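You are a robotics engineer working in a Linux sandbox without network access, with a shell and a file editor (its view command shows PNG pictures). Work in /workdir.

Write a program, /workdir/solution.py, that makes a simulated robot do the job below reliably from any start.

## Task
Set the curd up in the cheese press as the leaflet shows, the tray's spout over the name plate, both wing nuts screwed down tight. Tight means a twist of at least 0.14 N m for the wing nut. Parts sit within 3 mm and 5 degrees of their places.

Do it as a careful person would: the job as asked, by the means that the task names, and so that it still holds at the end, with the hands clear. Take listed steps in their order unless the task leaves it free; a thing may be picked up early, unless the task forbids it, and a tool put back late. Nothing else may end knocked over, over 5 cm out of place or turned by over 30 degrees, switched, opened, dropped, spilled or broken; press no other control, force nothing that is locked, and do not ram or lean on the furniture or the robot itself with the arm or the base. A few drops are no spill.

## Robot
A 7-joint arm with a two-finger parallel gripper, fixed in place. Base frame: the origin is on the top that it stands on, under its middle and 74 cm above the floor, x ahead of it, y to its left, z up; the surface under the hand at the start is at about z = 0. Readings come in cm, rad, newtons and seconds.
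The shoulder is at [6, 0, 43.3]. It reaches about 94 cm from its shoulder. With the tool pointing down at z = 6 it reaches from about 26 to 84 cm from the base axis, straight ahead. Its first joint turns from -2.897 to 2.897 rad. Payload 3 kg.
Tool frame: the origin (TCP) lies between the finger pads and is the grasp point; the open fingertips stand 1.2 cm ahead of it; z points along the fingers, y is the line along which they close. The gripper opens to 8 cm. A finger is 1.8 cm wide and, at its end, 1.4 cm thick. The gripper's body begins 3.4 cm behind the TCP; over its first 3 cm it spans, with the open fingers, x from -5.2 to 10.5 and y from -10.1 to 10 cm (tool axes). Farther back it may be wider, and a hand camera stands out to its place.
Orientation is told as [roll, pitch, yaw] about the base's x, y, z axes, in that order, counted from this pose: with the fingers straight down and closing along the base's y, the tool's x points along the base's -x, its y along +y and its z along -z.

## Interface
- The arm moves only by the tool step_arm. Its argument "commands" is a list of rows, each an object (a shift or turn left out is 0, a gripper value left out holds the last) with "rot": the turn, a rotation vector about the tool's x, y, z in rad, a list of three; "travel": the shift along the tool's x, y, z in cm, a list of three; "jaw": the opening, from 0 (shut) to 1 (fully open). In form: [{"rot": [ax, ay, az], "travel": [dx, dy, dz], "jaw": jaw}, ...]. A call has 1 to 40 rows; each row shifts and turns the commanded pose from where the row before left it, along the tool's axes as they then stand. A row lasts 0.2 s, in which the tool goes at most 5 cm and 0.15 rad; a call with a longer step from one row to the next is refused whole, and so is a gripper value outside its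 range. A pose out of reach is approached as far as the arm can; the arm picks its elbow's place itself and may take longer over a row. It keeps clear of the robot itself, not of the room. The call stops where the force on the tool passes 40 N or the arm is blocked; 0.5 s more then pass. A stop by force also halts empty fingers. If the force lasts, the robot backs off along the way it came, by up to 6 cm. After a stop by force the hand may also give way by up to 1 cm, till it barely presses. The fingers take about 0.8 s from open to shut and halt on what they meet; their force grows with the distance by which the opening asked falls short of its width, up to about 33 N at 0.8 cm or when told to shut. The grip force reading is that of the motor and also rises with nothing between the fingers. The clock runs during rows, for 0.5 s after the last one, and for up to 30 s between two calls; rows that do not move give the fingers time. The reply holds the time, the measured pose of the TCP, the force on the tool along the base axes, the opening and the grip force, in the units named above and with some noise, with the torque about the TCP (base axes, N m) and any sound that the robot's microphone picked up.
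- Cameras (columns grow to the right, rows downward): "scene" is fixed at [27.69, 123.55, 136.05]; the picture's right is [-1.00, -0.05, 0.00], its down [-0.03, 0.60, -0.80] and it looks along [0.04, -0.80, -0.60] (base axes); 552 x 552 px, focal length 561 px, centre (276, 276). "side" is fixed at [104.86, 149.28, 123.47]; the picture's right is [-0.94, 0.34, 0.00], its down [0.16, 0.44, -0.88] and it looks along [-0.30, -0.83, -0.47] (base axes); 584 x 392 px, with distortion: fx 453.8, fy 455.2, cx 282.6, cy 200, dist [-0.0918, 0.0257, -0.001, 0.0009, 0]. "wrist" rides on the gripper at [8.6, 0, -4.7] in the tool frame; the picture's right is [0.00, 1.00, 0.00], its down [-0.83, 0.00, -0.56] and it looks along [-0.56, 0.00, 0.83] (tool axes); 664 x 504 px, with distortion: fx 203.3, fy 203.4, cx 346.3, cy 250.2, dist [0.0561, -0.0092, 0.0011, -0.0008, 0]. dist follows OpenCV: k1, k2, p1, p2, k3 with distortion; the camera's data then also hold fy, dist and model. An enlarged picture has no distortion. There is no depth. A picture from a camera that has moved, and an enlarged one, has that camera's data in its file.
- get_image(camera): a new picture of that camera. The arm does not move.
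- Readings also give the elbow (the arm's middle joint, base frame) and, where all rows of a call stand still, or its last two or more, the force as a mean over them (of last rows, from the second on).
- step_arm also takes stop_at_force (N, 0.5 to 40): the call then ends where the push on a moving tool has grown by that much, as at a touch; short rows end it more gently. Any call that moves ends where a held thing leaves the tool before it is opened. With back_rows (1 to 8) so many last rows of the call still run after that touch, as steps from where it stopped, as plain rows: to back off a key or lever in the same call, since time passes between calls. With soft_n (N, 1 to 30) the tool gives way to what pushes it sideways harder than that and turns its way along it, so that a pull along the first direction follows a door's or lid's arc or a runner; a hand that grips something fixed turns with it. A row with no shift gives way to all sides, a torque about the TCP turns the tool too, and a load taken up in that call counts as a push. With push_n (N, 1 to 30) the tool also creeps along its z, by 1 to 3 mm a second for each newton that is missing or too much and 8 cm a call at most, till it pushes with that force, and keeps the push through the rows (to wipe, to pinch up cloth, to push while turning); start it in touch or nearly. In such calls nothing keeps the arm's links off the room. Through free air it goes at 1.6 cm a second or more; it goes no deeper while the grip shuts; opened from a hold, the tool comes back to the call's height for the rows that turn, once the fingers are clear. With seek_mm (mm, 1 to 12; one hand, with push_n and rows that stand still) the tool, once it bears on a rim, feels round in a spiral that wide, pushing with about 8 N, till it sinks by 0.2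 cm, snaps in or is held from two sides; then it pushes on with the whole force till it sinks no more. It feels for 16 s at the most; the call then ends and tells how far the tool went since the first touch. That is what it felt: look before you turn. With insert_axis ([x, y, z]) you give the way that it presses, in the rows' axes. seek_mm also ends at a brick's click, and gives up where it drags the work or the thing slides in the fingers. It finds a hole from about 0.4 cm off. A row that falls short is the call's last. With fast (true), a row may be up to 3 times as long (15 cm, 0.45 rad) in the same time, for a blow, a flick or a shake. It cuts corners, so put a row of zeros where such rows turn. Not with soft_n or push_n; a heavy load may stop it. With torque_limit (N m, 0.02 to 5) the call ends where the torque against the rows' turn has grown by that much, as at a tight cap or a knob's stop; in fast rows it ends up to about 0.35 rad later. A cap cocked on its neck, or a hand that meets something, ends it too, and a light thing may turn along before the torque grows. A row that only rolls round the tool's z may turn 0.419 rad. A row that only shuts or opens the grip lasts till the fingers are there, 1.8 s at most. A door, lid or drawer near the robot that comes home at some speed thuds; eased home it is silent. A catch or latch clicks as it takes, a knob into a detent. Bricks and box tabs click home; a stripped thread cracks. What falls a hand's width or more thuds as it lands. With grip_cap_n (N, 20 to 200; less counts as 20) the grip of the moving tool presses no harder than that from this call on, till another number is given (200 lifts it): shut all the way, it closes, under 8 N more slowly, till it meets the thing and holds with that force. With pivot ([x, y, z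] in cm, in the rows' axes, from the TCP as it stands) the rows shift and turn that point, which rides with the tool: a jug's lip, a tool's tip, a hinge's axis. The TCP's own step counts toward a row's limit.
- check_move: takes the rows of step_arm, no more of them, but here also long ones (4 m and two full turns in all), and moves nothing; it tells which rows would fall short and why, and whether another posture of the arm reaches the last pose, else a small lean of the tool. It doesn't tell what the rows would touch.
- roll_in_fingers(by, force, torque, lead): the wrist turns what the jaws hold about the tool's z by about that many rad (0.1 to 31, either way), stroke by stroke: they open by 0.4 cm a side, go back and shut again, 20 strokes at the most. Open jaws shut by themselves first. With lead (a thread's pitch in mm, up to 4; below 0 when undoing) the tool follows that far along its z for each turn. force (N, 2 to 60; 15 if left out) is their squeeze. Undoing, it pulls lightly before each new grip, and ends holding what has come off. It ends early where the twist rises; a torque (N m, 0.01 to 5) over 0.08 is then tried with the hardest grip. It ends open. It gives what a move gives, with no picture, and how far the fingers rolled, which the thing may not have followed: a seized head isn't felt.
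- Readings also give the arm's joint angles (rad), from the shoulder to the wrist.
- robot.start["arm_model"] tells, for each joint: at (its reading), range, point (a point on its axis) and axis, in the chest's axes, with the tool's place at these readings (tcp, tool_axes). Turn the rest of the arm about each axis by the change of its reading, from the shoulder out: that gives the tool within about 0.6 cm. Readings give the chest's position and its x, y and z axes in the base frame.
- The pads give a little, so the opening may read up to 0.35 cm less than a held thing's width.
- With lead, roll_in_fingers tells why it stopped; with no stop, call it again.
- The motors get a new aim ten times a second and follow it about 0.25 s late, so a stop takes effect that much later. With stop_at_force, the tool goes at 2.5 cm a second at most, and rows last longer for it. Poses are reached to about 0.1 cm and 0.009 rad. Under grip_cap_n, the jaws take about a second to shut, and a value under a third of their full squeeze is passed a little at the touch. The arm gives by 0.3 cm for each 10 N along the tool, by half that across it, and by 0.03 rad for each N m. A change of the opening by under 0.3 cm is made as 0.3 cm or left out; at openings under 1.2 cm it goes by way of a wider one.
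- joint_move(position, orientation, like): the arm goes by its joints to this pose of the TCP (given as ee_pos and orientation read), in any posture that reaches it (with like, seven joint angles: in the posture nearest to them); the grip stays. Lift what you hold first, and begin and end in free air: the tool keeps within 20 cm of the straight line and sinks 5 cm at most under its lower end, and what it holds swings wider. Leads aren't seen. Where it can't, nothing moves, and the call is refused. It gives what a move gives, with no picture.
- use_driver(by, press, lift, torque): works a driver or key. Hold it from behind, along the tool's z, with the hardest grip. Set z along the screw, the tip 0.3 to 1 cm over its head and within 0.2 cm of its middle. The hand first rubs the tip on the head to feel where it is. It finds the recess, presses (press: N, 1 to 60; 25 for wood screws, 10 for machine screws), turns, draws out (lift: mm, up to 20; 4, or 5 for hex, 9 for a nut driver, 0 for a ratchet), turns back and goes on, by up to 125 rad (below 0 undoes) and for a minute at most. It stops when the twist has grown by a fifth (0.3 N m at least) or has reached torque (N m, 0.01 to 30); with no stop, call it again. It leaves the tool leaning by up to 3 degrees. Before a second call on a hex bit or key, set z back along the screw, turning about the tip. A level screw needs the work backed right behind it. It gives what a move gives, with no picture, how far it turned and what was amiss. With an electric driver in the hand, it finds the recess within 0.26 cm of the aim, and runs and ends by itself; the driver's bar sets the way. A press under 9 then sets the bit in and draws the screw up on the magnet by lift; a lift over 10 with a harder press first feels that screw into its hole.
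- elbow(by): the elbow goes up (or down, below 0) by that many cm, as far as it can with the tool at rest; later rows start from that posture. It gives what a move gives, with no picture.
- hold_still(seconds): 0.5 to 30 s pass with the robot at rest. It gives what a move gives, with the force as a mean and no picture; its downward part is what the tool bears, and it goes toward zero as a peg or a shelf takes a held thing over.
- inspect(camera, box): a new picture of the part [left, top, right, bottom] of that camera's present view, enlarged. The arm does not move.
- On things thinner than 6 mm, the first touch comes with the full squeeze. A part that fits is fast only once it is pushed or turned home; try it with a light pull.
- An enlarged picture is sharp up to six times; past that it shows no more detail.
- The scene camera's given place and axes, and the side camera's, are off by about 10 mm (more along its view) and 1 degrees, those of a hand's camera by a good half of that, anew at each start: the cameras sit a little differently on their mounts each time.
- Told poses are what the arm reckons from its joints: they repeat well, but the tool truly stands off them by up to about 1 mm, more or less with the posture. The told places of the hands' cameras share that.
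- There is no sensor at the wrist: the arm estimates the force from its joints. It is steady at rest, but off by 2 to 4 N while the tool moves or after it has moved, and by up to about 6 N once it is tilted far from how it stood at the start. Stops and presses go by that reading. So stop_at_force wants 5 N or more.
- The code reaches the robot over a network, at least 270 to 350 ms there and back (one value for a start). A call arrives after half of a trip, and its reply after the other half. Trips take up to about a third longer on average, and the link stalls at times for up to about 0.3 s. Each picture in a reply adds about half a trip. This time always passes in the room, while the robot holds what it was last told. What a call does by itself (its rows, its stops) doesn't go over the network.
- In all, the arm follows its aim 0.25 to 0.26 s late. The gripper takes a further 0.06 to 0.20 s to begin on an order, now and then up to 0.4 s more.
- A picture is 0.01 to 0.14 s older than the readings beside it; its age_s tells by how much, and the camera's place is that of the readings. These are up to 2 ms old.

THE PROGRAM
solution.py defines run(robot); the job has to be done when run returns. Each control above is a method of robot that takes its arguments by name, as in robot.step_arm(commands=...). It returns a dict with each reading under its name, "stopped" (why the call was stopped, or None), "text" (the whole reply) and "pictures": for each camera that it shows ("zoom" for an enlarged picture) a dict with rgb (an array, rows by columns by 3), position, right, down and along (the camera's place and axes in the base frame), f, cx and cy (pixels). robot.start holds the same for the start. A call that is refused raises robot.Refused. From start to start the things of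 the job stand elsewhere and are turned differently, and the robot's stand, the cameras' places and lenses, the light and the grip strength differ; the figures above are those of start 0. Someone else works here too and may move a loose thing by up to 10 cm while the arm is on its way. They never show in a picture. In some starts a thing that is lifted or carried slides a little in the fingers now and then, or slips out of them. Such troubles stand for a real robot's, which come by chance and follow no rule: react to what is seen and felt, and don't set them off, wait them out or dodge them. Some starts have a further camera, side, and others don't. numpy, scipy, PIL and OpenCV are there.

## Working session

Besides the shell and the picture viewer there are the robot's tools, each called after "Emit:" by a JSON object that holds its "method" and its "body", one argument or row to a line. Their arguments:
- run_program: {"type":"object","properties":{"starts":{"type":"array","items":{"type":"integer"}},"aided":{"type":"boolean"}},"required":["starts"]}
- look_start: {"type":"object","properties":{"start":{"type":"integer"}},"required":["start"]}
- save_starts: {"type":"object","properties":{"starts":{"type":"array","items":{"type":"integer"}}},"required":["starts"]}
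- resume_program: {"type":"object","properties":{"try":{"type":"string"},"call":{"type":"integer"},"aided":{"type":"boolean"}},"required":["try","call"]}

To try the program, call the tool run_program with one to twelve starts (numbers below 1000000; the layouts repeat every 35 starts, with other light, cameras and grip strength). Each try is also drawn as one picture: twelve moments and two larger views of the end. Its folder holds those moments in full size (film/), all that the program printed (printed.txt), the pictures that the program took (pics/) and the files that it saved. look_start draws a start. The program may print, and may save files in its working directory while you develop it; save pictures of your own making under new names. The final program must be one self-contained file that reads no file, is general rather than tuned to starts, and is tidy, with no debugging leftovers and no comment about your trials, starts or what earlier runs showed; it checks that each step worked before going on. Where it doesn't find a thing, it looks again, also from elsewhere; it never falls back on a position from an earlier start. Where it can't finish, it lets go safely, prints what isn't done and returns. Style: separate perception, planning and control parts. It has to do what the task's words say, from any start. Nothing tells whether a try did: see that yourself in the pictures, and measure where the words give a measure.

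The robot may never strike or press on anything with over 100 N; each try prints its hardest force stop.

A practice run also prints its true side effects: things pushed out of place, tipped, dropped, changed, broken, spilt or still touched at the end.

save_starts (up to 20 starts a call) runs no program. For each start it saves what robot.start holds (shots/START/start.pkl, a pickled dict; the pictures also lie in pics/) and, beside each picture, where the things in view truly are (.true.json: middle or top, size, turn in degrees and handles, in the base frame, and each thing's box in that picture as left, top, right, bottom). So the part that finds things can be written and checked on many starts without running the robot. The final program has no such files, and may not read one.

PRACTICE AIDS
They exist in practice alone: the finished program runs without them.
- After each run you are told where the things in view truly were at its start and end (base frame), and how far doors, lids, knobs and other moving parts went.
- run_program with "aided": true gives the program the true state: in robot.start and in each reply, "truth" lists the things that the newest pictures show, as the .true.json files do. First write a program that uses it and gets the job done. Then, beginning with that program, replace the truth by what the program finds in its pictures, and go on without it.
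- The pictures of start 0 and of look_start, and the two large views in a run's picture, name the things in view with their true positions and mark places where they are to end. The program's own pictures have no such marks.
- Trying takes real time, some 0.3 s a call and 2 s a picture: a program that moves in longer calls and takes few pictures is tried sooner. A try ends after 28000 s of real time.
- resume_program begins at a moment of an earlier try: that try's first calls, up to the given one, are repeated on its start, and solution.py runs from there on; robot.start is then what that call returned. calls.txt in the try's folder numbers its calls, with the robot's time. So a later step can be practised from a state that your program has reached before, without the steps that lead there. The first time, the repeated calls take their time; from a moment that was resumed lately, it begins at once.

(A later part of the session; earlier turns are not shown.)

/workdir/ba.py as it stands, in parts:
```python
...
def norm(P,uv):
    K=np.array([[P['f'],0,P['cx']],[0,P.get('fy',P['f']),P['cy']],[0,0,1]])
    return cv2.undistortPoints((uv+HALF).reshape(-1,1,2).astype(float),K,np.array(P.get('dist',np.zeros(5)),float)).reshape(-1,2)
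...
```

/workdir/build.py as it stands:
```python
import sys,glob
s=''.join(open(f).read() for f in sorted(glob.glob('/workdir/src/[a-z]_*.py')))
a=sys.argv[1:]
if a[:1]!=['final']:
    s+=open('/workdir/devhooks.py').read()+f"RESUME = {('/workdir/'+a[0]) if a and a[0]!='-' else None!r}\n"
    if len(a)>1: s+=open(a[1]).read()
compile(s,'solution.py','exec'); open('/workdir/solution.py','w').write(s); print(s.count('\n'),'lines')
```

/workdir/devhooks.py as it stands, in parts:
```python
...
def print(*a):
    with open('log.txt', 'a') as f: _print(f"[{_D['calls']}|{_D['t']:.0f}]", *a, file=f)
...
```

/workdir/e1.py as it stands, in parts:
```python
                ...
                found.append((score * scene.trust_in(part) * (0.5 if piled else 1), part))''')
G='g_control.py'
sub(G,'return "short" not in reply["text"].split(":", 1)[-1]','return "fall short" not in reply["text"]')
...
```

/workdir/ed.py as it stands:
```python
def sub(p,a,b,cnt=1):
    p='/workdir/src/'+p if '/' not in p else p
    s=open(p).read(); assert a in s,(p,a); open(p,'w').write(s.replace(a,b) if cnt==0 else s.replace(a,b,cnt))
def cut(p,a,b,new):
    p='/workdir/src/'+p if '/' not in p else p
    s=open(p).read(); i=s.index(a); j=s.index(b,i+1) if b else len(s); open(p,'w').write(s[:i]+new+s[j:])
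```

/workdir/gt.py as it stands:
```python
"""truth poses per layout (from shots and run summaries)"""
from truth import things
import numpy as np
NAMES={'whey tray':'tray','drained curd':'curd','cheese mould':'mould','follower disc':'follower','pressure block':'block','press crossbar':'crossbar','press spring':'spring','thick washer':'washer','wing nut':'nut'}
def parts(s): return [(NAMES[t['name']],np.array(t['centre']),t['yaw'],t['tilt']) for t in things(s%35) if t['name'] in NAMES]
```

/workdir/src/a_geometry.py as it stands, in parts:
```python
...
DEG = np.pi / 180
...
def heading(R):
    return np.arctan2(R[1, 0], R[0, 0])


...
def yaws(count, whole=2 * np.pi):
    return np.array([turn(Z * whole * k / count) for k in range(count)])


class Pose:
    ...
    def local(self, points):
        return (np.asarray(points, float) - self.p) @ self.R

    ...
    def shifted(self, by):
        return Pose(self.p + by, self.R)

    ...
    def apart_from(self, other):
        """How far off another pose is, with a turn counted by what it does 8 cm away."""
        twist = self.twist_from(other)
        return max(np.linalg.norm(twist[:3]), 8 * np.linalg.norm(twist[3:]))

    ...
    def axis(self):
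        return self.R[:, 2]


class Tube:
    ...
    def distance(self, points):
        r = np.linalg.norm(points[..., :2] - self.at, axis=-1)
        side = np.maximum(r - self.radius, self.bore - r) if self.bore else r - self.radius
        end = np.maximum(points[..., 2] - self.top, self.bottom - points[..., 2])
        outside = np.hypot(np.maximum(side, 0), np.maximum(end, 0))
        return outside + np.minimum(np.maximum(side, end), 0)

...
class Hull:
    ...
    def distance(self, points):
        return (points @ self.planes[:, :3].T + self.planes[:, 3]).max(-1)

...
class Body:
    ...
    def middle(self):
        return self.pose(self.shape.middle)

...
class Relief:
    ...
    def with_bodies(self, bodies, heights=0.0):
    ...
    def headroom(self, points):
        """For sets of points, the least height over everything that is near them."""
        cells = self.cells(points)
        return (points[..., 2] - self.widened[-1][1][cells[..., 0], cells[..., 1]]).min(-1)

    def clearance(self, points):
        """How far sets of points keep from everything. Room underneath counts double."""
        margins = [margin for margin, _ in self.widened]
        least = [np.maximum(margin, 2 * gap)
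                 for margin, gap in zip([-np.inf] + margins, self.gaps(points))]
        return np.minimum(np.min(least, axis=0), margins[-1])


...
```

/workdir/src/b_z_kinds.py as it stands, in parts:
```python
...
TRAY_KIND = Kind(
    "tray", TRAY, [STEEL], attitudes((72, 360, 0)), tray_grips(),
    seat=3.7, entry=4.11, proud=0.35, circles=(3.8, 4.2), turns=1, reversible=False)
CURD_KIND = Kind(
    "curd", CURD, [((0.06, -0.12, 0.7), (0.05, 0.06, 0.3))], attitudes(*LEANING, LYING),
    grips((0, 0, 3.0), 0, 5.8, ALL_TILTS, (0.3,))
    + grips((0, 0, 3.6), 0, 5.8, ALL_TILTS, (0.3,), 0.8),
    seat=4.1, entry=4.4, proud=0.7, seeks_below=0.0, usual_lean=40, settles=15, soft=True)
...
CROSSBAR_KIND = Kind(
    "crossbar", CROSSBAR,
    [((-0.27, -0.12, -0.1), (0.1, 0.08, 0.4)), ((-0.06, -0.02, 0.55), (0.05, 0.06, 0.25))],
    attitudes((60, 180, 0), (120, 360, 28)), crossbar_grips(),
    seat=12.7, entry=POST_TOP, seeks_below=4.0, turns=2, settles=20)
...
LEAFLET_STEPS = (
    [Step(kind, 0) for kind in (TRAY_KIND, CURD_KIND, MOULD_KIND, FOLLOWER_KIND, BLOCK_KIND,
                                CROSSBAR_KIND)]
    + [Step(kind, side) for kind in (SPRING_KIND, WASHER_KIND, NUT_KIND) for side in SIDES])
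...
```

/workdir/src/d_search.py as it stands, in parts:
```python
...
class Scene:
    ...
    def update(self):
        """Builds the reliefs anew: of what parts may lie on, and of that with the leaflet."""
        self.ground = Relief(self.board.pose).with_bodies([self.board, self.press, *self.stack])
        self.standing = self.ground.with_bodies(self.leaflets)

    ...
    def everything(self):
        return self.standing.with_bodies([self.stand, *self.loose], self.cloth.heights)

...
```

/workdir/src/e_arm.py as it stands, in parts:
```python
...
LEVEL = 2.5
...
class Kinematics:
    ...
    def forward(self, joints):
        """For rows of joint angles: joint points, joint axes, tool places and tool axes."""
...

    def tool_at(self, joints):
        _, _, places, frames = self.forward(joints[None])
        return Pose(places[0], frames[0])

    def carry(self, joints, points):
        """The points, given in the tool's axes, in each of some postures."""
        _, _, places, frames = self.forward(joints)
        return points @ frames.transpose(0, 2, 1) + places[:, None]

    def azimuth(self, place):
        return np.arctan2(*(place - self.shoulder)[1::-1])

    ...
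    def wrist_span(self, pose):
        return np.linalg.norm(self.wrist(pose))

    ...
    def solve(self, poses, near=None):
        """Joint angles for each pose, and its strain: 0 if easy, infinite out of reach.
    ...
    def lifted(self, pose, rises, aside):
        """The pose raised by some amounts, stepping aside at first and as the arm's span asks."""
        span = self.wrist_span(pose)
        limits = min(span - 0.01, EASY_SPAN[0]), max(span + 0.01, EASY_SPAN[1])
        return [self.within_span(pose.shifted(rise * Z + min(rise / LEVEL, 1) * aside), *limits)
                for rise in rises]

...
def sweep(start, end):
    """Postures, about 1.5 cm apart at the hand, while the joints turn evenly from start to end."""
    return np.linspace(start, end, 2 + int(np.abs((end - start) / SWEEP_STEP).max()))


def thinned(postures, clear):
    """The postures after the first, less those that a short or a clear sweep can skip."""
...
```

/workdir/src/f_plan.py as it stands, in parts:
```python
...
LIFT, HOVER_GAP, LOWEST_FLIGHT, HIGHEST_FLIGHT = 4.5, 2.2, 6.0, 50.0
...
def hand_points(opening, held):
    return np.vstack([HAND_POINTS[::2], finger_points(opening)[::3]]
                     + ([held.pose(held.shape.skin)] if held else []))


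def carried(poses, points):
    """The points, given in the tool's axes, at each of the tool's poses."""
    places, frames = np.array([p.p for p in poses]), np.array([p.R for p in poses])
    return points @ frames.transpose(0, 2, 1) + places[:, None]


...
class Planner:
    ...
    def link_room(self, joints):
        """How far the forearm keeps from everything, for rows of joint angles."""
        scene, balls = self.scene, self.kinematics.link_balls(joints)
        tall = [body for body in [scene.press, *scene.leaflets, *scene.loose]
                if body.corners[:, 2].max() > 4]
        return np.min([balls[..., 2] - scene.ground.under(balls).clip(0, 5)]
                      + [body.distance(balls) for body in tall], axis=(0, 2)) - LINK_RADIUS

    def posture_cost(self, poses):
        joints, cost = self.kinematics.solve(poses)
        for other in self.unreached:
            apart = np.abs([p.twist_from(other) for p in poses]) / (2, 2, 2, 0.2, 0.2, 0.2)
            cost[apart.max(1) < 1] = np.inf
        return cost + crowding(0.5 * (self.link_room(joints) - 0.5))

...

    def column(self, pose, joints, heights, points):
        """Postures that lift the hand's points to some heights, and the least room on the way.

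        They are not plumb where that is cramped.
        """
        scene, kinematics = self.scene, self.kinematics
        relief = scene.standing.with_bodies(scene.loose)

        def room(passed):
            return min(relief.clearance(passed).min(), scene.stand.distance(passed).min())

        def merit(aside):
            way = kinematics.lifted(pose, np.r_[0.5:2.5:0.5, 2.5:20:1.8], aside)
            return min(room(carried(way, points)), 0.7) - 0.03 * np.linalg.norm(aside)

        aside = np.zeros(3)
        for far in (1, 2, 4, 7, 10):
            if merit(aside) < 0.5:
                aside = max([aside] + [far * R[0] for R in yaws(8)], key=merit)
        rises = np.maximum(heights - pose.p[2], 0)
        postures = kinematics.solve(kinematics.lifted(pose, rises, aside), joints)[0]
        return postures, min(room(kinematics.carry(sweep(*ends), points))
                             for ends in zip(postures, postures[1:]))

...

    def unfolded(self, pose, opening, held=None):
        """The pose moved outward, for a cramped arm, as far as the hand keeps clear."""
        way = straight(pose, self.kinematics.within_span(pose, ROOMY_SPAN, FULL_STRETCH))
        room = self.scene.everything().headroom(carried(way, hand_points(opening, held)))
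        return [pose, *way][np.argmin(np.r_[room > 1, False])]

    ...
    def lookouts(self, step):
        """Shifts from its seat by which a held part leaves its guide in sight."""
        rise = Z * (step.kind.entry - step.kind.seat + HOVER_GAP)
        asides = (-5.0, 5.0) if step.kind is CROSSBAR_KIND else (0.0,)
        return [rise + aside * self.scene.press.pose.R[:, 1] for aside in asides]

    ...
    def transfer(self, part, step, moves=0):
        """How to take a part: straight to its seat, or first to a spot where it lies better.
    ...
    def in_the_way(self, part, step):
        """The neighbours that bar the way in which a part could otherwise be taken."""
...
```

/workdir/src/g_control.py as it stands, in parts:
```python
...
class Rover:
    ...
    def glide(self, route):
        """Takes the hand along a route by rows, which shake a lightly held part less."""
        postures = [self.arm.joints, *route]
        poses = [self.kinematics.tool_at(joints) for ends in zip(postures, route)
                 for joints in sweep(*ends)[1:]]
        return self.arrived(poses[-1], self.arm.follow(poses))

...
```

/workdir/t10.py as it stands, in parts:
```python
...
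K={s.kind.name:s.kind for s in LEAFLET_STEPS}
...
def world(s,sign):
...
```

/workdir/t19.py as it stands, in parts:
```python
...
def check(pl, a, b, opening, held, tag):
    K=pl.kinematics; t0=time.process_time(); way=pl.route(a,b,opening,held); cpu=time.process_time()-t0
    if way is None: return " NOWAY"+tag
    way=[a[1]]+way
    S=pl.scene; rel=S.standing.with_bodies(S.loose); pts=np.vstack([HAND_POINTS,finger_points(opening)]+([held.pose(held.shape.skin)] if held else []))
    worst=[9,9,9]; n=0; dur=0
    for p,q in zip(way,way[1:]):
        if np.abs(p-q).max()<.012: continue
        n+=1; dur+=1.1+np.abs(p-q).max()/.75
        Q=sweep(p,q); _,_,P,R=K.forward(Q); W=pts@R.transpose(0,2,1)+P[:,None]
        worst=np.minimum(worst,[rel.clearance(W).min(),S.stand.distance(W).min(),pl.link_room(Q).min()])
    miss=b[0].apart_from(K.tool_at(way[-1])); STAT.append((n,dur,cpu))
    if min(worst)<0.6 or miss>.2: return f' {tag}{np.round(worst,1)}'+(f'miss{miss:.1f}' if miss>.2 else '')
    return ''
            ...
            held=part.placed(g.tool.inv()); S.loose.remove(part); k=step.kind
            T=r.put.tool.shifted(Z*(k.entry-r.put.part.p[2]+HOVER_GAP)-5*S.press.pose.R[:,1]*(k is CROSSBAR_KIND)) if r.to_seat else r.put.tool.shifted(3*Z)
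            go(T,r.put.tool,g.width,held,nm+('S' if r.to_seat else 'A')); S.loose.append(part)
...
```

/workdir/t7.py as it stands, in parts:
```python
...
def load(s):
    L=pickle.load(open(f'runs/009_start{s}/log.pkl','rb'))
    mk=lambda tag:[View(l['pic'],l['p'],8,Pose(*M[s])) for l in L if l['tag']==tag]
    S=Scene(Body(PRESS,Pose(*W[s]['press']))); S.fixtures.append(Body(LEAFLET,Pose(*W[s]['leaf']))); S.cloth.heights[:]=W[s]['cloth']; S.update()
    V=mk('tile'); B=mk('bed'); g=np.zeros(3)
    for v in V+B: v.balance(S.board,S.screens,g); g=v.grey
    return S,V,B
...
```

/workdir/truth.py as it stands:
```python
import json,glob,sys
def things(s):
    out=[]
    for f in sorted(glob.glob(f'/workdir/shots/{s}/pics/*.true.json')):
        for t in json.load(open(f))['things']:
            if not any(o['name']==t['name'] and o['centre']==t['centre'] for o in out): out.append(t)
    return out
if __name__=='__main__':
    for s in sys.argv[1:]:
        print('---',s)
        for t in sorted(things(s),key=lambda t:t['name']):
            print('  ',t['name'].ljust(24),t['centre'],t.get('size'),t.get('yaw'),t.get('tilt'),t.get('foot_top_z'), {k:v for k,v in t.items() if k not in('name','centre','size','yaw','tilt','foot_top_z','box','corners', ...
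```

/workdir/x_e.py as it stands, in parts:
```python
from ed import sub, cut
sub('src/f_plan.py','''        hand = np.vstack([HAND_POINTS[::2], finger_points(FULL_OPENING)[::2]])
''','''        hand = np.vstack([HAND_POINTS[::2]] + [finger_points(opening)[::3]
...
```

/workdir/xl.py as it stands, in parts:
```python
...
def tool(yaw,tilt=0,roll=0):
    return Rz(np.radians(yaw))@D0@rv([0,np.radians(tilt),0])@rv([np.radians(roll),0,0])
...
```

```bash
cd /workdir && cat t10.py; cat dl.py; cat src/b_z_kinds.py
```

```text
# offline planning on the truth of all layouts
from dv import *
from truth import things
W=pickle.load(open('worlds.pkl','rb'))
K={s.kind.name:s.kind for s in LEAFLET_STEPS}
from gt import NAMES
def world(s,sign):
    T=things(s); bed=[t for t in T if t['name']=='cheese press bed']
    if not bed: return None
    B=Pose([*bed[0]['centre'][:2],0],turn(Z*bed[0]['yaw']*DEG)); S=Scene(Body(PRESS,B))
    w=W.get(s) or W[2]; P0=Pose(*w['press']); S.leaflets=[Body(LEAFLET,B@P0.inv()@Pose(*w['leaf']))]
    if s in W: S.cloth.heights[:]=w['cloth']
    S.update()
    for t in T:
        if t['name'] not in NAMES: continue
        kind=[k for n,k in K.items() if NAMES[t['name']] in n][0]; c=np.array(t['centre']); tl=t['tilt']*DEG; R=turn(Z*t['yaw']*DEG); l=B.local(c)
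        out=B.R@unit([np.sign(l[0])*(abs(l[0])>31),np.sign(l[1]+2)*(abs(l[1]+2)>13),0])
        if kind is NUT_KIND:
            a=[R@turn(X*tl*g) for g in (sign,-sign)]
            R=a[0] if abs(t['tilt']-90)<8 or not tl else max(a,key=lambda r:(r[:,2]@out)*np.sign(t['tilt']-90))
        elif t['tilt']>60: R=R@turn(X*tl)
        elif kind is CROSSBAR_KIND: R=max([R@turn(X*tl*g) for g in SIDES],key=lambda r:r[:,2]@out)
        elif tl: R=turn(np.cross(Z,out)*tl)@R
        p=Part(kind,Pose(c-R@kind.shape.middle,R)); p=laid_flat(p,S.ground) if t['tilt'] in(0,90) and laid_flat(p,S.ground) else p
        S.loose.append(p)
    if sum(p.kind is WASHER_KIND for p in S.loose)<2:
        S.loose=[p for p in S.loose if p.kind is not WASHER_KIND]+[Part(WASHER_KIND,B@Pose([x,1,2])) for x in(17,24)]
    return S
def apply(S,part,r):
    S.loose.remove(part)
    if r.to_seat: return None
    p=Part(part.kind,r.put.part)
    if angle(p.pose.axis,Z)<40*DEG: p=p.turned(swing(p.pose.axis,Z)); p=p.placed(p.pose.shifted(Z*(1.2-p.pose.p[2])))
    else: p=p.turned(swing(p.pose.axis,unit(p.pose.axis*(1,1,0)))); p=laid_flat(p,S.ground) or p
    S.loose.append(p); return p
if __name__=='__main__':
  for s in map(int,sys.argv[2:]):
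    S=world(s,int(sys.argv[1]))
    if not S: continue
    pl=Planner(Kinematics(pickle.load(open(f'shots/{s}/start.pkl','rb'))),S); o=''; t00=time.time()
    for step in LEAFLET_STEPS:
        ps=[p for p in S.loose if p.kind is step.kind]; e=''; 
        for rep in range(4):
            if not ps: break
            t0=time.time(); part=ps[0]; r=pl.transfer(part,step,rep)
            if not r.pick: e+='!!FAIL'; S.loose.remove(part); break
            if r.cost>3.5 or time.time()-t0>4 or not r.to_seat: e+=f'({r.pick.cost:.1f}+{r.put.cost:.1f})'+(f'[{time.time()-t0:.0f}s]' if time.time()-t0>4 else '')+('P' if r.pick.grip not in part.kind.grips else '')
            p=apply(S,part,r)
            if not p: break
            ps=[p]; e+=f'>{angle(r.put.part.axis,Z)/DEG:.0f}'
        if e: o+=' '+step.kind.name[:3]+e
        S.seated[step]=Pose([step.side*POST_X,0,step.kind.seat]); S.update()
    print(s,o,f'{time.time()-t00:.0f}s',flush=True)
# offline: full source + dev loaders
import sys,glob,time,pickle,json,os
for f in sorted(glob.glob('/workdir/src/[a-z]_*.py')): exec(compile(open(f).read(),f,'exec'))
_h=open('/workdir/devhooks.py').read(); _p=print
exec(_h[:_h.index('@_wrap(View')]); print=_p
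_d=open('/workdir/dv.py').read(); exec(_d[_d.index('from mont'):])


def attitudes(*sets):
    """Rotations from sets of (headings, over how many degrees, tilt about x)."""
    return np.vstack([yaws(count, whole * DEG) @ turn(X * tilt * DEG)
                      for count, whole, tilt in sets])


@dataclasses.dataclass(eq=False)
class Grip:
    """A way to hold a part: the tool's pose on it, the width held and a cost to rank it by.

    A final grip will do for setting the part into the press; others only for laying it anew.
    The fingers come to the part wider open than it is by a margin.
    """
    tool: Pose
    width: float
    cost: float
    final: bool
    margin: float = 1.3

    @property
    def opening(self):
        return min(self.width + self.margin, FULL_OPENING)

    @property
    def release(self):
        return min(self.width + 1.0, FULL_OPENING)


def grips(point, heading, width, tilts, depths, cost=0.0, final=True, roll=0, margin=1.3):
    """Grips that have a point of the part between the pads, depths ahead of the TCP."""
    return [Grip(Pose(np.array(point) - depth * R[:, 2], R), width,
                 cost + 0.5 * (tilt * DEG) ** 2 + 1.2 * (depth - 0.3) ** 2, final, margin)
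            for tilt in tilts for depth in depths
            for R in [tool_axes(heading * DEG, tilt * DEG) @ turn(X * roll * DEG)]]


@dataclasses.dataclass(eq=False)
class Kind:
    """What is known of a sort of part.

    colours: (mean, spread) of log red over green, log blue over green and log brightness,
        all against the grey board.
    attitudes: how it lies as a rule.
    seat: the height of its underside in the finished press.
    entry: the height at which its guide begins.
    proud: how far over its seat a touch may stop it, once it is in its guide.
    seeks_below: up to how far over its seat it may be pressed to feel for the way in.
    circles: radii by which it shows where its colour does not.
    turns: how many times a turn about its axis gives the same shape; 0 if it is round.
    reversible: its two ends are alike.
    usual_lean: how far (degrees) from upright it is likely to be found.
    settles: the lean (degrees) at which it may be let go on the board.
    drop: how far over its seat it may be let go.
    soft: it takes no hard grip.
    tumbles: it may come to rest leaning on an edge in any way.
    stands_out: a wide patch of its colour is something else, such as a cloth.
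    """
    name: str
    shape: Shape
    colours: list
    attitudes: np.ndarray
    grips: list
    seat: float
    entry: float
    proud: float = 0.6
    seeks_below: float = np.inf
    circles: tuple = ()
    turns: int = 0
    reversible: bool = True
    usual_lean: float = 135.0
    settles: float = 0.0
    drop: float = 0.0
    soft: bool = False
    tumbles: bool = False
    stands_out: bool = False

    def odd_attitudes(self):
        """Rotations spread over all the ways in which it may lean on an edge."""
        tilts = range(15, 90 if self.reversible else 180, 25)
        leaning = attitudes(*[(4 + int(11 * np.sin(tilt * DEG)), 360, tilt) for tilt in tilts])
        spins = yaws(7, np.pi) if self.turns == 2 else yaws(1)
        return (leaning[:, None] @ spins).reshape(-1, 3, 3)


class Part(Body):
    def __init__(self, kind, pose):
        super().__init__(kind.shape, pose)
        self.kind = kind


UPRIGHT, LYING = (1, 360, 0), (16, 180, 90)
LEANING = (UPRIGHT, (8, 360, 11), (12, 360, 22))
ALL_TILTS = range(-90, 91, 15)
STEEL = ((0.03, 0.03, 0.1), (0.09, 0.09, 0.7))
YELLOW = [((0.2, -0.8, 0.1), (0.13, 0.3, 0.7))]
GREEN = [((-0.27, -0.14, 0.0), (0.11, 0.12, 0.6))]
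PAPER = [((0.05, -0.03, 0.65), (0.06, 0.07, 0.35))]


def tray_grips():
    wall = 4.86
    places = [(x, wall, 0) for x in (0, -2.4, 2.4)] + [(x, -wall, 0) for x in (-2.6, 2.6)]
    places += [(s * wall, y, 90) for s in SIDES for y in (0, -3.2, 3.2)]
    return [grip for x, y, heading in places for flip in (0, 180)
            for grip in grips((x, y, 1.5), heading + flip, 0.27, (-20, -10, 0, 10, 20),
                              (0.55, 0.75), 0.1 * min(abs(x), abs(y)))]


def crossbar_grips():
    found = []
    for x, margin in itertools.product((0, 1.5, 3, -1.5, -3), (1.3, 0.7)):
        found += grips((x, 0, 0.8), 0, 2.4, (-10, 0, 10, 20), (0.4, 0.65, 0.9),
                       0.1 * x ** 2 + 1.3 - margin, margin=margin)
    for x, side, margin in itertools.product((2, 4, 6, POST_X), SIDES, (1.3, 0.7)):
        found += grips((side * x, 0, 0.8), 0, 2.8 if x == POST_X else 2.4, (-45, -25, 0, 30, 45),
                       (0.45, 0.7, 0.9), 0.07 * x ** 2 + 1.3 - margin, False, margin=margin)
    for x, roll in itertools.product((0, 2, -2), (-24, -12, 12, 24)):
        found += grips((x, 0, 0.7), 0, 2.65, (0,), (0.5, 0.7, 0.9), abs(roll) / 30, False, roll)
    # Beside the board's edge, one fingertip stays over the board and one goes down to the table.
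    for x, side, roll in itertools.product((0, 3, -3, 5.5, -5.5), SIDES, (11.5, 13)):
        found += grips((x, 0, 0.09 + 3.0 * np.sin(roll * DEG)), 0, 2.45, (0,), (FINGERTIP_Z,),
                       0.07 * x ** 2 + roll / 6, False, side * roll, 0.7)
    return found


def washer_grips():
    """From above; where that is cramped, slanted or with a corner of each fingertip."""
    found = grips((0, 0, 0.25), 0, 2.4, (-10, 0, 10), (0.45, 0.65, 0.85, 1.05))
    tilts = (5, 10, 14, 17, 20, 25, 30, 45)
    for side, tilt, aside in itertools.product(SIDES, tilts, (-0.6, 0, 0.6)):
        R = tool_axes(0, side * tilt * DEG)
        level = 0.08 + (0.65 + aside) * np.sin(tilt * DEG)
        if level < 0.3:
            tool = Pose(level * Z - R @ (side * aside, 0, FINGERTIP_Z), R)
            cost = 2.3 + abs(aside) + tilt / 30 + 4 * level
            found += [Grip(tool, 2.4, cost - margin, False, margin) for margin in (1.3, 0.7)]
    return found


def wing_nut_grips():
    by_wings = [grip for skew in (0, -7, 7)
                for grip in grips((0, 0, 1.55), 90 + skew, 4.2, range(-165, 166, 5),
                                  (0.25, 0.45, 0.65), abs(skew) / 30, final=False)]
    end_to_end = [grip for spin in range(-30, 31, 10) for side in SIDES
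                  for grip in grips((0, 0, 0.8), spin, 1.6, (0,), (0.52, 0.65, 0.8),
                                    (spin / 30) ** 2, False, side * 90, 1.7)]
    return grips((0, 0, 0.7), 0, 1.65, (-10, 0, 10), (0.7, 0.85)) + by_wings + end_to_end


TRAY_KIND = Kind(
    "tray", TRAY, [STEEL], attitudes((72, 360, 0)), tray_grips(),
    seat=3.7, entry=4.11, proud=0.35, circles=(3.8, 4.2), turns=1, reversible=False)
CURD_KIND = Kind(
    "curd", CURD, [((0.06, -0.12, 0.7), (0.05, 0.06, 0.3))], attitudes(*LEANING, LYING),
    grips((0, 0, 3.0), 0, 5.8, ALL_TILTS, (0.3,))
    + grips((0, 0, 3.6), 0, 5.8, ALL_TILTS, (0.3,), 0.8),
    seat=4.1, entry=4.4, proud=0.7, seeks_below=0.0, usual_lean=40, settles=15, soft=True)
MOULD_KIND = Kind(
    "mould", MOULD, [((0.05, -0.01, 0.5), (0.07, 0.06, 0.35))], attitudes(*LEANING, LYING),
    grips((0, 0, 5.0), 0, 7.39, ALL_TILTS, (0.3,))
    + grips((0, 0, 5.7), 0, 7.39, ALL_TILTS, (0.3,), 0.2),
    seat=4.1, entry=8.9, proud=0.25, seeks_below=1.0, usual_lean=40, settles=15)
FOLLOWER_KIND = Kind(
    "follower", FOLLOWER, [((0.27, -0.31, 0.12), (0.07, 0.08, 0.3))],
    attitudes(*LEANING, (16, 360, 137)),
    grips((0, 0, 2.1), 0, 1.6, range(-30, 31, 10), (0.4, 0.6, 0.8))
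    + grips((0, 0, 0.55), 0, 6.16, range(-180, 180, 15), (0.0, 0.6), 0.5, final=False),
    seat=8.9, entry=10.7, reversible=False, usual_lean=40, settles=60, drop=0.5, tumbles=True)
BLOCK_KIND = Kind(
    "block", BLOCK, [((0.27, -0.14, -0.5), (0.07, 0.08, 0.3))], attitudes(*LEANING, LYING),
    grips((0, 0, 1.9), 0, 3.79, ALL_TILTS, (0.3, 0.6))
    + grips((0, 0, 1.4), 0, 3.79, ALL_TILTS, (0.3,), 0.1),
    seat=9.9, entry=12.1, settles=20, drop=1.0, tumbles=True)
CROSSBAR_KIND = Kind(
    "crossbar", CROSSBAR,
    [((-0.27, -0.12, -0.1), (0.1, 0.08, 0.4)), ((-0.06, -0.02, 0.55), (0.05, 0.06, 0.25))],
    attitudes((60, 180, 0), (120, 360, 28)), crossbar_grips(),
    seat=12.7, entry=POST_TOP, seeks_below=4.0, turns=2, settles=20)
SPRING_KIND = Kind(
    "spring", SPRING, [((0.95, -0.17, -0.6), (0.3, 0.15, 0.6))], attitudes(UPRIGHT, LYING),
    grips((0, 0, 1.9), 0, 1.6, ALL_TILTS, (0.3, 0.55, 0.75))
    + grips((0, 0, 1.4), 0, 1.6, ALL_TILTS, (0.3, 0.55, 0.75), 0.1),
    seat=14.1, entry=POST_TOP, settles=12, drop=1.0, tumbles=True)
WASHER_KIND = Kind(
    "washer", WASHER, [STEEL], attitudes(UPRIGHT), washer_grips(),
    seat=16.9, entry=POST_TOP, circles=(0.5, 1.2), usual_lean=20, drop=0.5, tumbles=True)
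NUT_KIND = Kind(
    "wing nut", WING_NUT, [((0.28, -0.85, -0.35), (0.1, 0.22, 0.6))],
    attitudes((12, 180, 0), (12, 180, 180), (24, 360, 90), (24, 360, 65), (24, 360, 115)),
    wing_nut_grips(),
    seat=POST_TOP - 0.2, entry=POST_TOP, proud=0.45, turns=2, reversible=False, settles=24,
    tumbles=True, stands_out=True)

Step = collections.namedtuple("Step", "kind side")
LEAFLET_STEPS = (
    [Step(kind, 0) for kind in (TRAY_KIND, CURD_KIND, MOULD_KIND, FOLLOWER_KIND, BLOCK_KIND,
                                CROSSBAR_KIND)]
    + [Step(kind, side) for kind in (SPRING_KIND, WASHER_KIND, NUT_KIND) for side in SIDES])
NUT_STEPS = LEAFLET_STEPS[-2:]
```

```bash
cd /workdir && export OMP_NUM_THREADS=1; (timeout 560 python3 t19.py 1 $(seq 0 2 34) > /tmp/t19a.txt 2>&1 &) ; timeout 560 python3 t19.py 1 $(seq 1 2 34) > /tmp/t19b.txt 2>&1; sleep 5; cat /tmp/t19a.txt /tmp/t19b.txt
```

```text
0 
2 
4 
6 
8 
12 
14  croA[1.5 0.4 9. ] NOWAYcroS
16 
18 
20 
24  croS[ 1.5 -0.2  9. ]
26  winH[0.5 9.  9. ] winA[0.5 9.  9. ]
28  NOWAYwinH winS[1.5 0.6 9. ]
30 
32 
3  winA[1.5 0.3 7.2]
5 
7 
9 
11 
13 
15 
17  FAILcur mouV[-0.7  9.   8.6]
19 
21  winH[0.2 9.  9. ] winS[0.2 9.  9. ]
23  winH[1.5 0.6 9. ] winS[1.5 0.6 9. ]
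25 
29 
31  winH[1.5 0.6 9. ] winS[1.5 0.6 9. ]
33 
pieces,dur,cpu mean [2.52 5.01 0.14] max [ 5.   14.57  0.36]
```

```bash
cd /workdir && cat /tmp/t19a.txt | tail -3; cat > t31.py <<'EOF'
# why NOWAY
src=open('t19.py').read()
src=src.replace('''    if way is None: return " NOWAY"+tag''','''    if way is None:
        pts=hand_points(opening,held); lowest=min(a[0].p[2],b[0].p[2]); heights=np.arange(lowest,max(lowest+5,HIGHEST_FLIGHT),LEVEL)
        print('NOWAY',tag,'end',b[0].p,b[0].R[:,2],b[0].R[:,0],b[1],'miss',b[0].apart_from(K.tool_at(b[1])),'span',K.wrist_span(b[0]))
        post,room=pl.column(*b,heights,pts); S=pl.scene; rel=S.standing.with_bodies(S.loose); print(room)
        for p,q in zip(post,post[1:]):
            W=K.carry(sweep(p,q),pts); print(K.tool_at(q).p,q,np.round([rel.clearance(W).min(),S.stand.distance(W).min()],2))
        return " NOWAY"+tag''')
exec(src)
EOF
export OMP_NUM_THREADS=1; python3 t31.py 1 14 > /tmp/a.txt 2>&1 & python3 t31.py 1 28 17 > /tmp/b.txt 2>&1; wait; cat /tmp/a.txt /tmp/b.txt; python3 t10.py 1 17
```

```text
32 
34 
pieces,dur,cpu mean [2.52 5.02 0.14] max [ 7.   17.46  0.35]
NOWAY croS end [29.  16.5 22.2] [ 0.  0. -1.] [-0. -1.  0.] [ 0.62 -0.32  0.    3.01 -0.    0.37 -0.95] miss 5.359607430941082 span 19.50907555956154
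1.5
[32.59 19.07 25.24] [ 0.62 -0.32  0.    3.01 -0.    0.37 -0.95] [ 1.5  13.38]
[32.59 19.07 25.24] [ 0.62 -0.32  0.    3.01 -0.    0.37 -0.95] [ 1.5  13.38]
[32.59 19.07 25.24] [ 0.62 -0.32  0.    3.01 -0.    0.37 -0.95] [ 1.5  13.38]
[32.59 19.07 25.24] [ 0.62 -0.32  0.    3.01 -0.    0.37 -0.95] [ 1.5  13.38]
[32.59 19.07 25.24] [ 0.62 -0.32  0.    3.01 -0.    0.37 -0.95] [ 1.5  13.38]
[32.59 19.07 25.24] [ 0.62 -0.32  0.    3.01 -0.    0.37 -0.95] [ 1.5  13.38]
[32.27 18.85 27.6 ] [ 0.62 -0.43  0.    3.01 -0.    0.48 -0.95] [ 1.5  13.03]
[31.6  18.36 29.79] [ 0.62 -0.54  0.    3.01 -0.    0.6  -0.95] [ 1.5  12.38]
[30.68 17.71 31.48] [ 0.62 -0.63  0.    3.01 -0.    0.72 -0.95] [ 1.5  11.56]
[29.62 16.95 32.73] [ 0.62 -0.71  0.    3.01 -0.    0.82 -0.95] [ 1.5  10.67]
[29.  16.5 34.4] [ 0.62 -0.77  0.    2.99 -0.    0.92 -0.95] [ 1.5  10.17]
[29.  16.5 36.9] [ 0.62 -0.82  0.    2.95 -0.    1.01 -0.95] [ 1.5  10.17]
[29.  16.5 39.4] [ 0.62 -0.85  0.    2.9  -0.    1.1  -0.95] [ 1.5  10.17]
[29.  16.5 41.9] [ 0.62 -0.88  0.    2.85 -0.    1.17 -0.95] [ 1.5  10.17]
[29.  16.5 44.4] [ 0.62 -0.9   0.    2.79 -0.    1.25 -0.95] [ 1.5 10.4]
[29.  16.5 46.9] [ 0.62 -0.9   0.    2.73 -0.    1.31 -0.95] [ 1.5  10.82]
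[29.  16.5 49.4] [ 0.62 -0.91  0.    2.67 -0.    1.38 -0.95] [ 1.5  10.92]
14  croA[1.5 0.4 9. ] NOWAYcroS
pieces,dur,cpu mean [2.55 5.52 0.16] max [ 6.   17.46  0.28]
NOWAY winH end [25.5  10.65  6.74] [ 0.   -0.17 -0.98] [-0.    0.98 -0.17] [ 0.64  0.56  0.18  2.97  0.72 -0.33  1.69] miss 1.5306589719811546e-14 span 21.687311480389216
-3.349087148012095
[26.53 11.41  9.24] [ 0.84  0.41  0.05  2.98  0.85 -0.17  1.62] [1.5 0.6]
[27.85 12.39 11.74] [ 1.31  0.31 -0.4   2.98  0.84  0.02  1.65] [1.5  2.26]
[29.02 13.37 14.3 ] [ 1.8   0.24 -0.94  3.01  0.63  0.14  1.81] [1.5  4.76]
[30.04 14.31 17.01] [ 2.34  0.25 -1.5   3.01  0.53  0.27  1.87] [1.5 7.3]
[30.17 14.31 19.42] [ 2.67  0.36 -1.82  3.01  0.6   0.41  1.82] [1.5  9.95]
[30.14 14.18 21.83] [ 2.83  0.49 -1.96  3.01  0.65  0.56  1.77] [ 1.5  10.45]
[30.22 13.39 24.24] [ 2.83  0.7  -1.96  3.    0.78  0.76  1.66] [ 1.5  10.15]
[30.07 12.76 26.74] [ 2.83  0.89 -1.99  2.99  0.83  0.95  1.59] [1.5  9.72]
[29.57 12.1  29.24] [ 2.83  1.06 -2.03  2.98  0.84  1.12  1.55] [1.5  8.97]
[28.69 11.39 31.74] [ 2.83  1.21 -2.09  2.98  0.82  1.28  1.51] [1.5  7.87]
[27.78 12.61 35.92] [ 0.4  -0.93  0.25  3.01  0.06  1.1   2.05] [ 1.5  -3.35]
[26.09 11.3  38.09] [ 0.4  -1.06  0.23  3.01  0.05  1.24  2.05] [1.5  5.34]
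[25.5  10.65 39.24] [ 0.41 -1.08  0.21  2.98  0.03  1.31  2.05] [1.5  4.63]
[25.5  10.65 41.74] [ 0.41 -1.09  0.19  2.92  0.02  1.38  2.05] [1.5  4.63]
[25.5  10.65 44.24] [ 0.41 -1.09  0.17  2.86 -0.    1.45  2.05] [1.5  4.63]
[25.5  10.65 46.74] [ 0.42 -1.09  0.16  2.8  -0.01  1.51  2.05] [1.5  4.64]
[25.5  10.65 49.24] [ 0.42 -1.08  0.14  2.73 -0.03  1.57  2.05] [1.5  4.66]
28  NOWAYwinH winS[1.5 0.6 9. ]
17  FAILcur mouV[-0.7  9.   8.6]
pieces,dur,cpu mean [2.48 4.98 0.15] max [ 5.   13.27  0.3 ]
17  cur!!FAIL fol(3.5+0.1)[5s]P>14 win(0.8+0.4)[5s]P>6 win(2.3+0.6)[5s]>90(0.8+0.5)[5s]P>6 69s
```

```bash
cd /workdir && cat > t32.py <<'EOF'
exec(open('t10.py').read().split("if __name__")[0])
s=17; S=world(s,1); pl=Planner(Kinematics(pickle.load(open(f'shots/{s}/start.pkl','rb'))),S)
print(S.press.pose.p, heading(S.press.pose.R)/DEG, s in W)
for p in S.loose: print(p.kind.name, S.press.pose.local(p.middle).round(1), p.middle.round(1), p.pose.axis.round(2))
print([S.press.pose.local(l.pose.p) for l in S.leaflets])
S.loose=[p for p in S.loose if p.kind is not TRAY_KIND]; S.seated[LEAFLET_STEPS[0]]=Pose([0,0,3.7]); S.update()
part=[p for p in S.loose if p.kind is CURD_KIND][0]
print(pl.transfer(part,LEAFLET_STEPS[1]).cost,[o.kind.name for o in pl.in_the_way(part,LEAFLET_STEPS[1])])
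EOF
OMP_NUM_THREADS=1 python3 t32.py; ls runs | grep -E "start(17|52|87|122)$"
```

```text
[56.9 15.9  0. ] -135.0 True
tray [-20.1   6.8   2.3] [75.9 25.3  2.3] [0. 0. 1.]
curd [-35.7  -0.9   3.1] [81.5 41.8  3.1] [0.24 0.24 0.94]
mould [-20.4 -12.6   4.5] [62.4 39.2  4.5] [0. 0. 1.]
follower [-36.6 -14.5   2.2] [72.5 52.   2.2] [0.17 0.17 0.97]
block [26.9 13.4  2.6] [ 47.4 -12.6   2.6] [0. 0. 1.]
crossbar [  3.1 -16.4   1.9] [43.1 25.3  1.9] [0. 0. 1.]
spring [21.2 -3.4  2.6] [39.5  3.3  2.6] [0. 0. 1.]
washer [17.   1.   2.2] [45.6  3.2  2.2] [0. 0. 1.]
spring [19.4 15.7  1.4] [54.3 -8.9  1.4] [0. 0. 1.]
washer [24.   1.1  2.2] [40.7 -1.8  2.2] [0. 0. 1.]
wing nut [32.2 -2.8  2. ] [32.1 -4.9  2. ] [ 0.79 -0.62  0.  ]
wing nut [32.4 -6.8  2. ] [29.2 -2.2  2. ] [-0.98  0.17  0.  ]
[array([-24.5 ,  18.95,   0.01])]
inf ['mould']
008_start17
009_start17
026_start52
028_start87
030_start87
047_start122
```

```bash
cd /workdir && cat > /tmp/e.py <<'EOF'
exec(open('ed.py').read())
cut('f_plan.py','    def column(self, pose, joints, heights, points):','    def unfolded(self','''    def column(self, pose, joints, heights, room):
        """Postures that lift the hand to some heights: plumb, unless it would have little room."""
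        kinematics, aside = self.kinematics, np.zeros(3)

        def merit(shift):
            way = kinematics.lifted(pose, np.r_[0.5:2.5:0.5, 2.5:20:1.8], shift)
            return min(room(way), 0.7) - 0.03 * np.linalg.norm(shift)

        for far in (1, 2, 4, 7, 10):
            if merit(aside) < 0.5:
                aside = max([aside] + [far * R[0] for R in yaws(8)], key=merit)
        rises = np.maximum(heights - pose.p[2], 0)
        return kinematics.solve(kinematics.lifted(pose, rises, aside), joints)[0]

    def route(self, start, end, opening, held=None):
        """Postures by which the hand rises, crosses as low as it clears all, and sinks again.

        Each end of the way is given as (the tool's pose, the posture). None if there is no way.
        """
        scene, kinematics, points = self.scene, self.kinematics, hand_points(opening, held)
        skyline, relief = scene.everything(), scene.standing.with_bodies(scene.loose)

        def clear(*ends):
            postures = sweep(*ends)
            passed = carried(kinematics.tools_at(postures), points).reshape(-1, 3)
            return (passed[:, 2].min() > LOWEST_FLIGHT and skyline.headroom(passed) > 1.5
                    and self.link_room(postures).min() > 1.0)

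        def room(poses):
            passed = carried(poses, points)
            return min(relief.clearance(passed).min(), scene.stand.distance(passed).min())

        if end[0].apart_from(kinematics.tool_at(end[1])) > 0.3:
            return None
        if clear(start[1], end[1]):
            return [end[1]]
        lowest = min(start[0].p[2], end[0].p[2])
        heights = np.arange(lowest, max(lowest + 5, HIGHEST_FLIGHT), LEVEL)
        up, down = (self.column(*place, heights, room) for place in (start, end))
        top = next((k for k in range(len(heights)) if clear(up[k], down[k])), len(heights) - 1)
        sinking = [down[top], *thinned(down[top::-1], clear)]
        if any(room(kinematics.tools_at(sweep(*ends))) <= 0 for ends in zip(sinking, sinking[1:])):
            return None
        return [*thinned(up[:top + 1], clear), *sinking]

''')
cut('e_arm.py','    def tool_at(self, joints):','    def azimuth(self','''    def tools_at(self, postures):
        return [Pose(*pose) for pose in zip(*self.forward(postures)[2:])]

    def tool_at(self, joints):
        return self.tools_at(joints[None])[0]

''')
sub('g_control.py','''        poses = [self.kinematics.tool_at(joints) for ends in zip(postures, route)
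                 for joints in sweep(*ends)[1:]]
''','''        poses = self.kinematics.tools_at(np.vstack([sweep(*ends)[1:]
                                                    for ends in zip(postures, route)]))
''')
sub('./t19.py',"T=r.put.tool.shifted(Z*(k.entry-r.put.part.p[2]+HOVER_GAP)-5*S.press.pose.R[:,1]*(k is CROSSBAR_KIND)) if r.to_seat else r.put.tool.shifted(3*Z)","T=r.put.tool.shifted(min(pl.lookouts(step),key=lambda by: pl.posture_cost([r.put.tool.shifted(by)])[0])-Z*(r.put.part.p[2]-k.seat)) if r.to_seat else r.put.tool.shifted(3*Z)")
EOF
python3 /tmp/e.py; grep -n "carry(" src/*; sed -n 1,110p src/a_geometry.py; export OMP_NUM_THREADS=1; python3 t19.py 1 14 24 > /tmp/a.txt 2>&1 & python3 t19.py 1 28 21 > /tmp/b.txt 2>&1; wait; cat /tmp/a.txt /tmp/b.txt
```

```text
"""Sets the curd up in the cheese press as the leaflet shows.

Lengths are in cm and angles in rad. The file has five parts: geometry, the shapes
of the things, perception, planning and control.
"""
import collections
import contextlib
import copy
import dataclasses
import functools
import itertools

import cv2
import numpy as np
from scipy import ndimage
from scipy.spatial import ConvexHull
from scipy.spatial.transform import Rotation

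# ======================================================================================
# Geometry
# ======================================================================================

X, Y, Z = np.eye(3)
DEG = np.pi / 180
FINGERS_DOWN = np.diag([-1.0, 1.0, -1.0])


def unit(v):
    v = np.asarray(v, float)
    return v / np.maximum(np.linalg.norm(v, axis=-1, keepdims=True), 1e-12)


def turn(rotvec):
    return cv2.Rodrigues(np.asarray(rotvec, float))[0]


def rotvec(matrix):
    return Rotation.from_matrix(matrix).as_rotvec()


def angle(a, b):
    return float(np.arctan2(np.linalg.norm(np.cross(a, b)), np.dot(a, b)))


def swing(a, b):
    """The smallest rotation that takes direction a to direction b."""
    axis = np.cross(a, b)
    if np.linalg.norm(axis) < 1e-9:
        axis = np.cross(a, X if abs(a[0]) < 0.9 else Y)
    return turn(unit(axis) * angle(a, b))


def heading(R):
    return np.arctan2(R[1, 0], R[0, 0])


def tool_axes(yaw, tilt=0.0):
    """Fingers down, turned by yaw, then tilted about the line along which they close.

    A positive tilt raises the hand's camera.
    """
    return turn(Z * yaw) @ FINGERS_DOWN @ turn(Y * tilt)


def yaws(count, whole=2 * np.pi):
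    return np.array([turn(Z * whole * k / count) for k in range(count)])


class Pose:
    def __init__(self, p=(0.0, 0.0, 0.0), R=None):
        self.p = np.array(p, float)
        self.R = np.eye(3) if R is None else np.array(R, float)

    def __matmul__(self, other):
        return Pose(self.p + self.R @ other.p, self.R @ other.R)

    def __call__(self, points):
        return np.asarray(points, float) @ self.R.T + self.p

    def local(self, points):
        return (np.asarray(points, float) - self.p) @ self.R

    def inv(self):
        return Pose(-self.p @ self.R, self.R.T)

    def shifted(self, by):
        return Pose(self.p + by, self.R)

    def nudged(self, twist):
        """Shifted by twist[:3] and turned about its own origin by twist[3:] (outer axes)."""
        return Pose(self.p + twist[:3], turn(twist[3:]) @ self.R)

    def twist_from(self, other):
        return np.r_[self.p - other.p, rotvec(self.R @ other.R.T)]

    def apart_from(self, other):
        """How far off another pose is, with a turn counted by what it does 8 cm away."""
        twist = self.twist_from(other)
        return max(np.linalg.norm(twist[:3]), 8 * np.linalg.norm(twist[3:]))

    @property
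    def axis(self):
        return self.R[:, 2]


class Tube:
    """An upright cylinder, with a bore if one is given."""

    def __init__(self, radius, bottom, top, bore=0.0, at=(0.0, 0.0)):
        self.radius, self.bottom, self.top, self.bore = radius, bottom, top, bore
14  croA[1.5 0.4 9. ]
24  croS[ 1.5 -0.2  9. ]
pieces,dur,cpu mean [2.54 5.32 0.11] max [ 6.   17.46  0.29]
28  winH[1.5 0.6 9. ] winS[1.5 0.6 9. ]
21  winH[0.2 9.  9. ] winS[0.2 9.  9. ]
pieces,dur,cpu mean [2.43 5.01 0.11] max [ 5.   13.27  0.2 ]
```

```bash
cd /workdir && awk 'length>100{print FILENAME": "FNR}' src/*; python3 build.py && grep -n "tools_at" src/* | head; cat > t31.py <<'EOF'
src=open('t19.py').read()
src=src.replace('''    if min(worst)<0.6 or miss>.2: return''','''    if min(worst)<0.15:
        for p,q in zip(way,way[1:]):
            W=carried(K.tools_at(sweep(p,q)),pts); print(tag,K.tool_at(p).p,K.tool_at(q).p,q,np.round(S.stand.distance(W).min(1),1))
    if min(worst)<0.6 or miss>.2: return''')
exec(src)
EOF
export OMP_NUM_THREADS=1; (timeout 500 python3 mock.py runs/010_start6/survey_41.pkl 6 > /tmp/mock.txt 2>&1 &); timeout 300 python3 t31.py 1 24; grep -n "stand" src/b_shapes.py src/d_search.py | head -20
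```

```text
3161 lines
src/e_arm.py:42:    def tools_at(self, postures):
src/e_arm.py:46:        return self.tools_at(joints[None])[0]
src/f_plan.py:288:            passed = carried(kinematics.tools_at(postures), points).reshape(-1, 3)
src/f_plan.py:305:        if any(room(kinematics.tools_at(sweep(*ends))) <= 0 for ends in zip(sinking, sinking[1:])):
src/g_control.py:191:        poses = self.kinematics.tools_at(np.vstack([sweep(*ends)[1:]
croS [14.79 27.32  6.5 ] [14.79 37.32  9.  ] [ 1.64  0.46 -0.23  2.64 -0.    0.15 -2.38] [-0.2  0.3  1.4  2.6  3.6  4.   4.7  5.6  6.9]
croS [14.79 37.32  9.  ] [29.   31.5  21.95] [ 0.92 -0.01  0.02  2.76  0.    0.39 -0.63] [ 6.9  6.5  6.3  6.   5.8  5.6  5.5  5.8  6.1  6.3  6.7  7.   7.3  7.5  7.9  8.2  8.5  8.8  9.2  9.5  9.8 10.1 10.   9.9 10.1 10.1 10.  10.2 10.  10.   9.8 10.  10.3 10.5 10.8
 11.3 11.7]
croS [29.   31.5  21.95] [29.   31.5  21.95] [ 0.92 -0.01  0.02  2.76  0.    0.39 -0.63] [11.7 11.7]
24  croS[ 1.5 -0.2  9. ]
pieces,dur,cpu mean [2.51 5.08 0.13] max [ 5.   10.09  0.35]
src/d_search.py:117:    """(support, body) for the press near a place, whichever way round it stands."""
src/d_search.py:240:    if kind.stands_out:
src/d_search.py:376:    """What is known to stand where. Seated parts are kept in the press's axes."""
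src/d_search.py:380:        self.stand, self.leaflets = Body(ROBOT_STAND, Pose()), []
src/d_search.py:388:        self.standing = self.ground.with_bodies(self.leaflets)
src/d_search.py:396:        return [self.stand, *self.leaflets]
src/d_search.py:408:        return self.standing.with_bodies([self.stand, *self.loose], self.cloth.heights)
src/d_search.py:412:                    and self.standing.under(place) < self.ground.under(place) + 2
```

```bash
cd /workdir && sleep 150; cat /tmp/mock.txt; tail -8 /tmp/mock/log.txt; grep -c "" /tmp/mock/log.txt; grep -E "CRASH|Setback|Error" /tmp/mock/log.txt | head; ps aux | grep mock.py | head -2; grep -n "ROBOT_STAND" -A4 src/b_shapes.py
```

```text
[580|739]   nut 1 z 17.56 d [-0.  0.  0.] dyaw -0 sup 0.80 q [ 2.44  1.41 -1.46  2.49  1.56  1.38  0.15]
[582|740] STEP wing nut -1 tight cpu 40
[592|754]   nut -1 z 17.65 d [ 0. -0.  0.] dyaw 0 sup 0.80 q [ 1.94  0.69 -0.89  2.08  0.81  0.75  2.05]
[599|776]      STOP torque [34.0, 50.05, 19.5] [0, 0, 0]
[600|776]    stroke -1 z 17.53 True left 0 T/w/gf 0.0/5.2/0 0.8999999999999999/1.95/15
[604|779]   nut -1 z 17.53 d [ 0. -0.  0.] dyaw 0 sup 0.80 q [ 2.3   1.51 -1.47  2.02  1.56  1.46  2.05]
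[606|780] The press is set up, and both wing nuts are tight.
[609|781] END cpu 40
131
agent     6973  0.0  0.0   4320  2644 ?        S    09:17   0:00 grep mock.py
115:ROBOT_STAND = Shape([box((-30, 14.7), (-13.1, 21.7), (6.4, 10)), Tube(8.5, 10, 50, at=(6, 0))])
116-
117-FINGERTIP_Z, FULL_OPENING, PAD_MIDDLE = 1.2, 8.0, (0.0, 0.0, 0.35)
118-
119-
```

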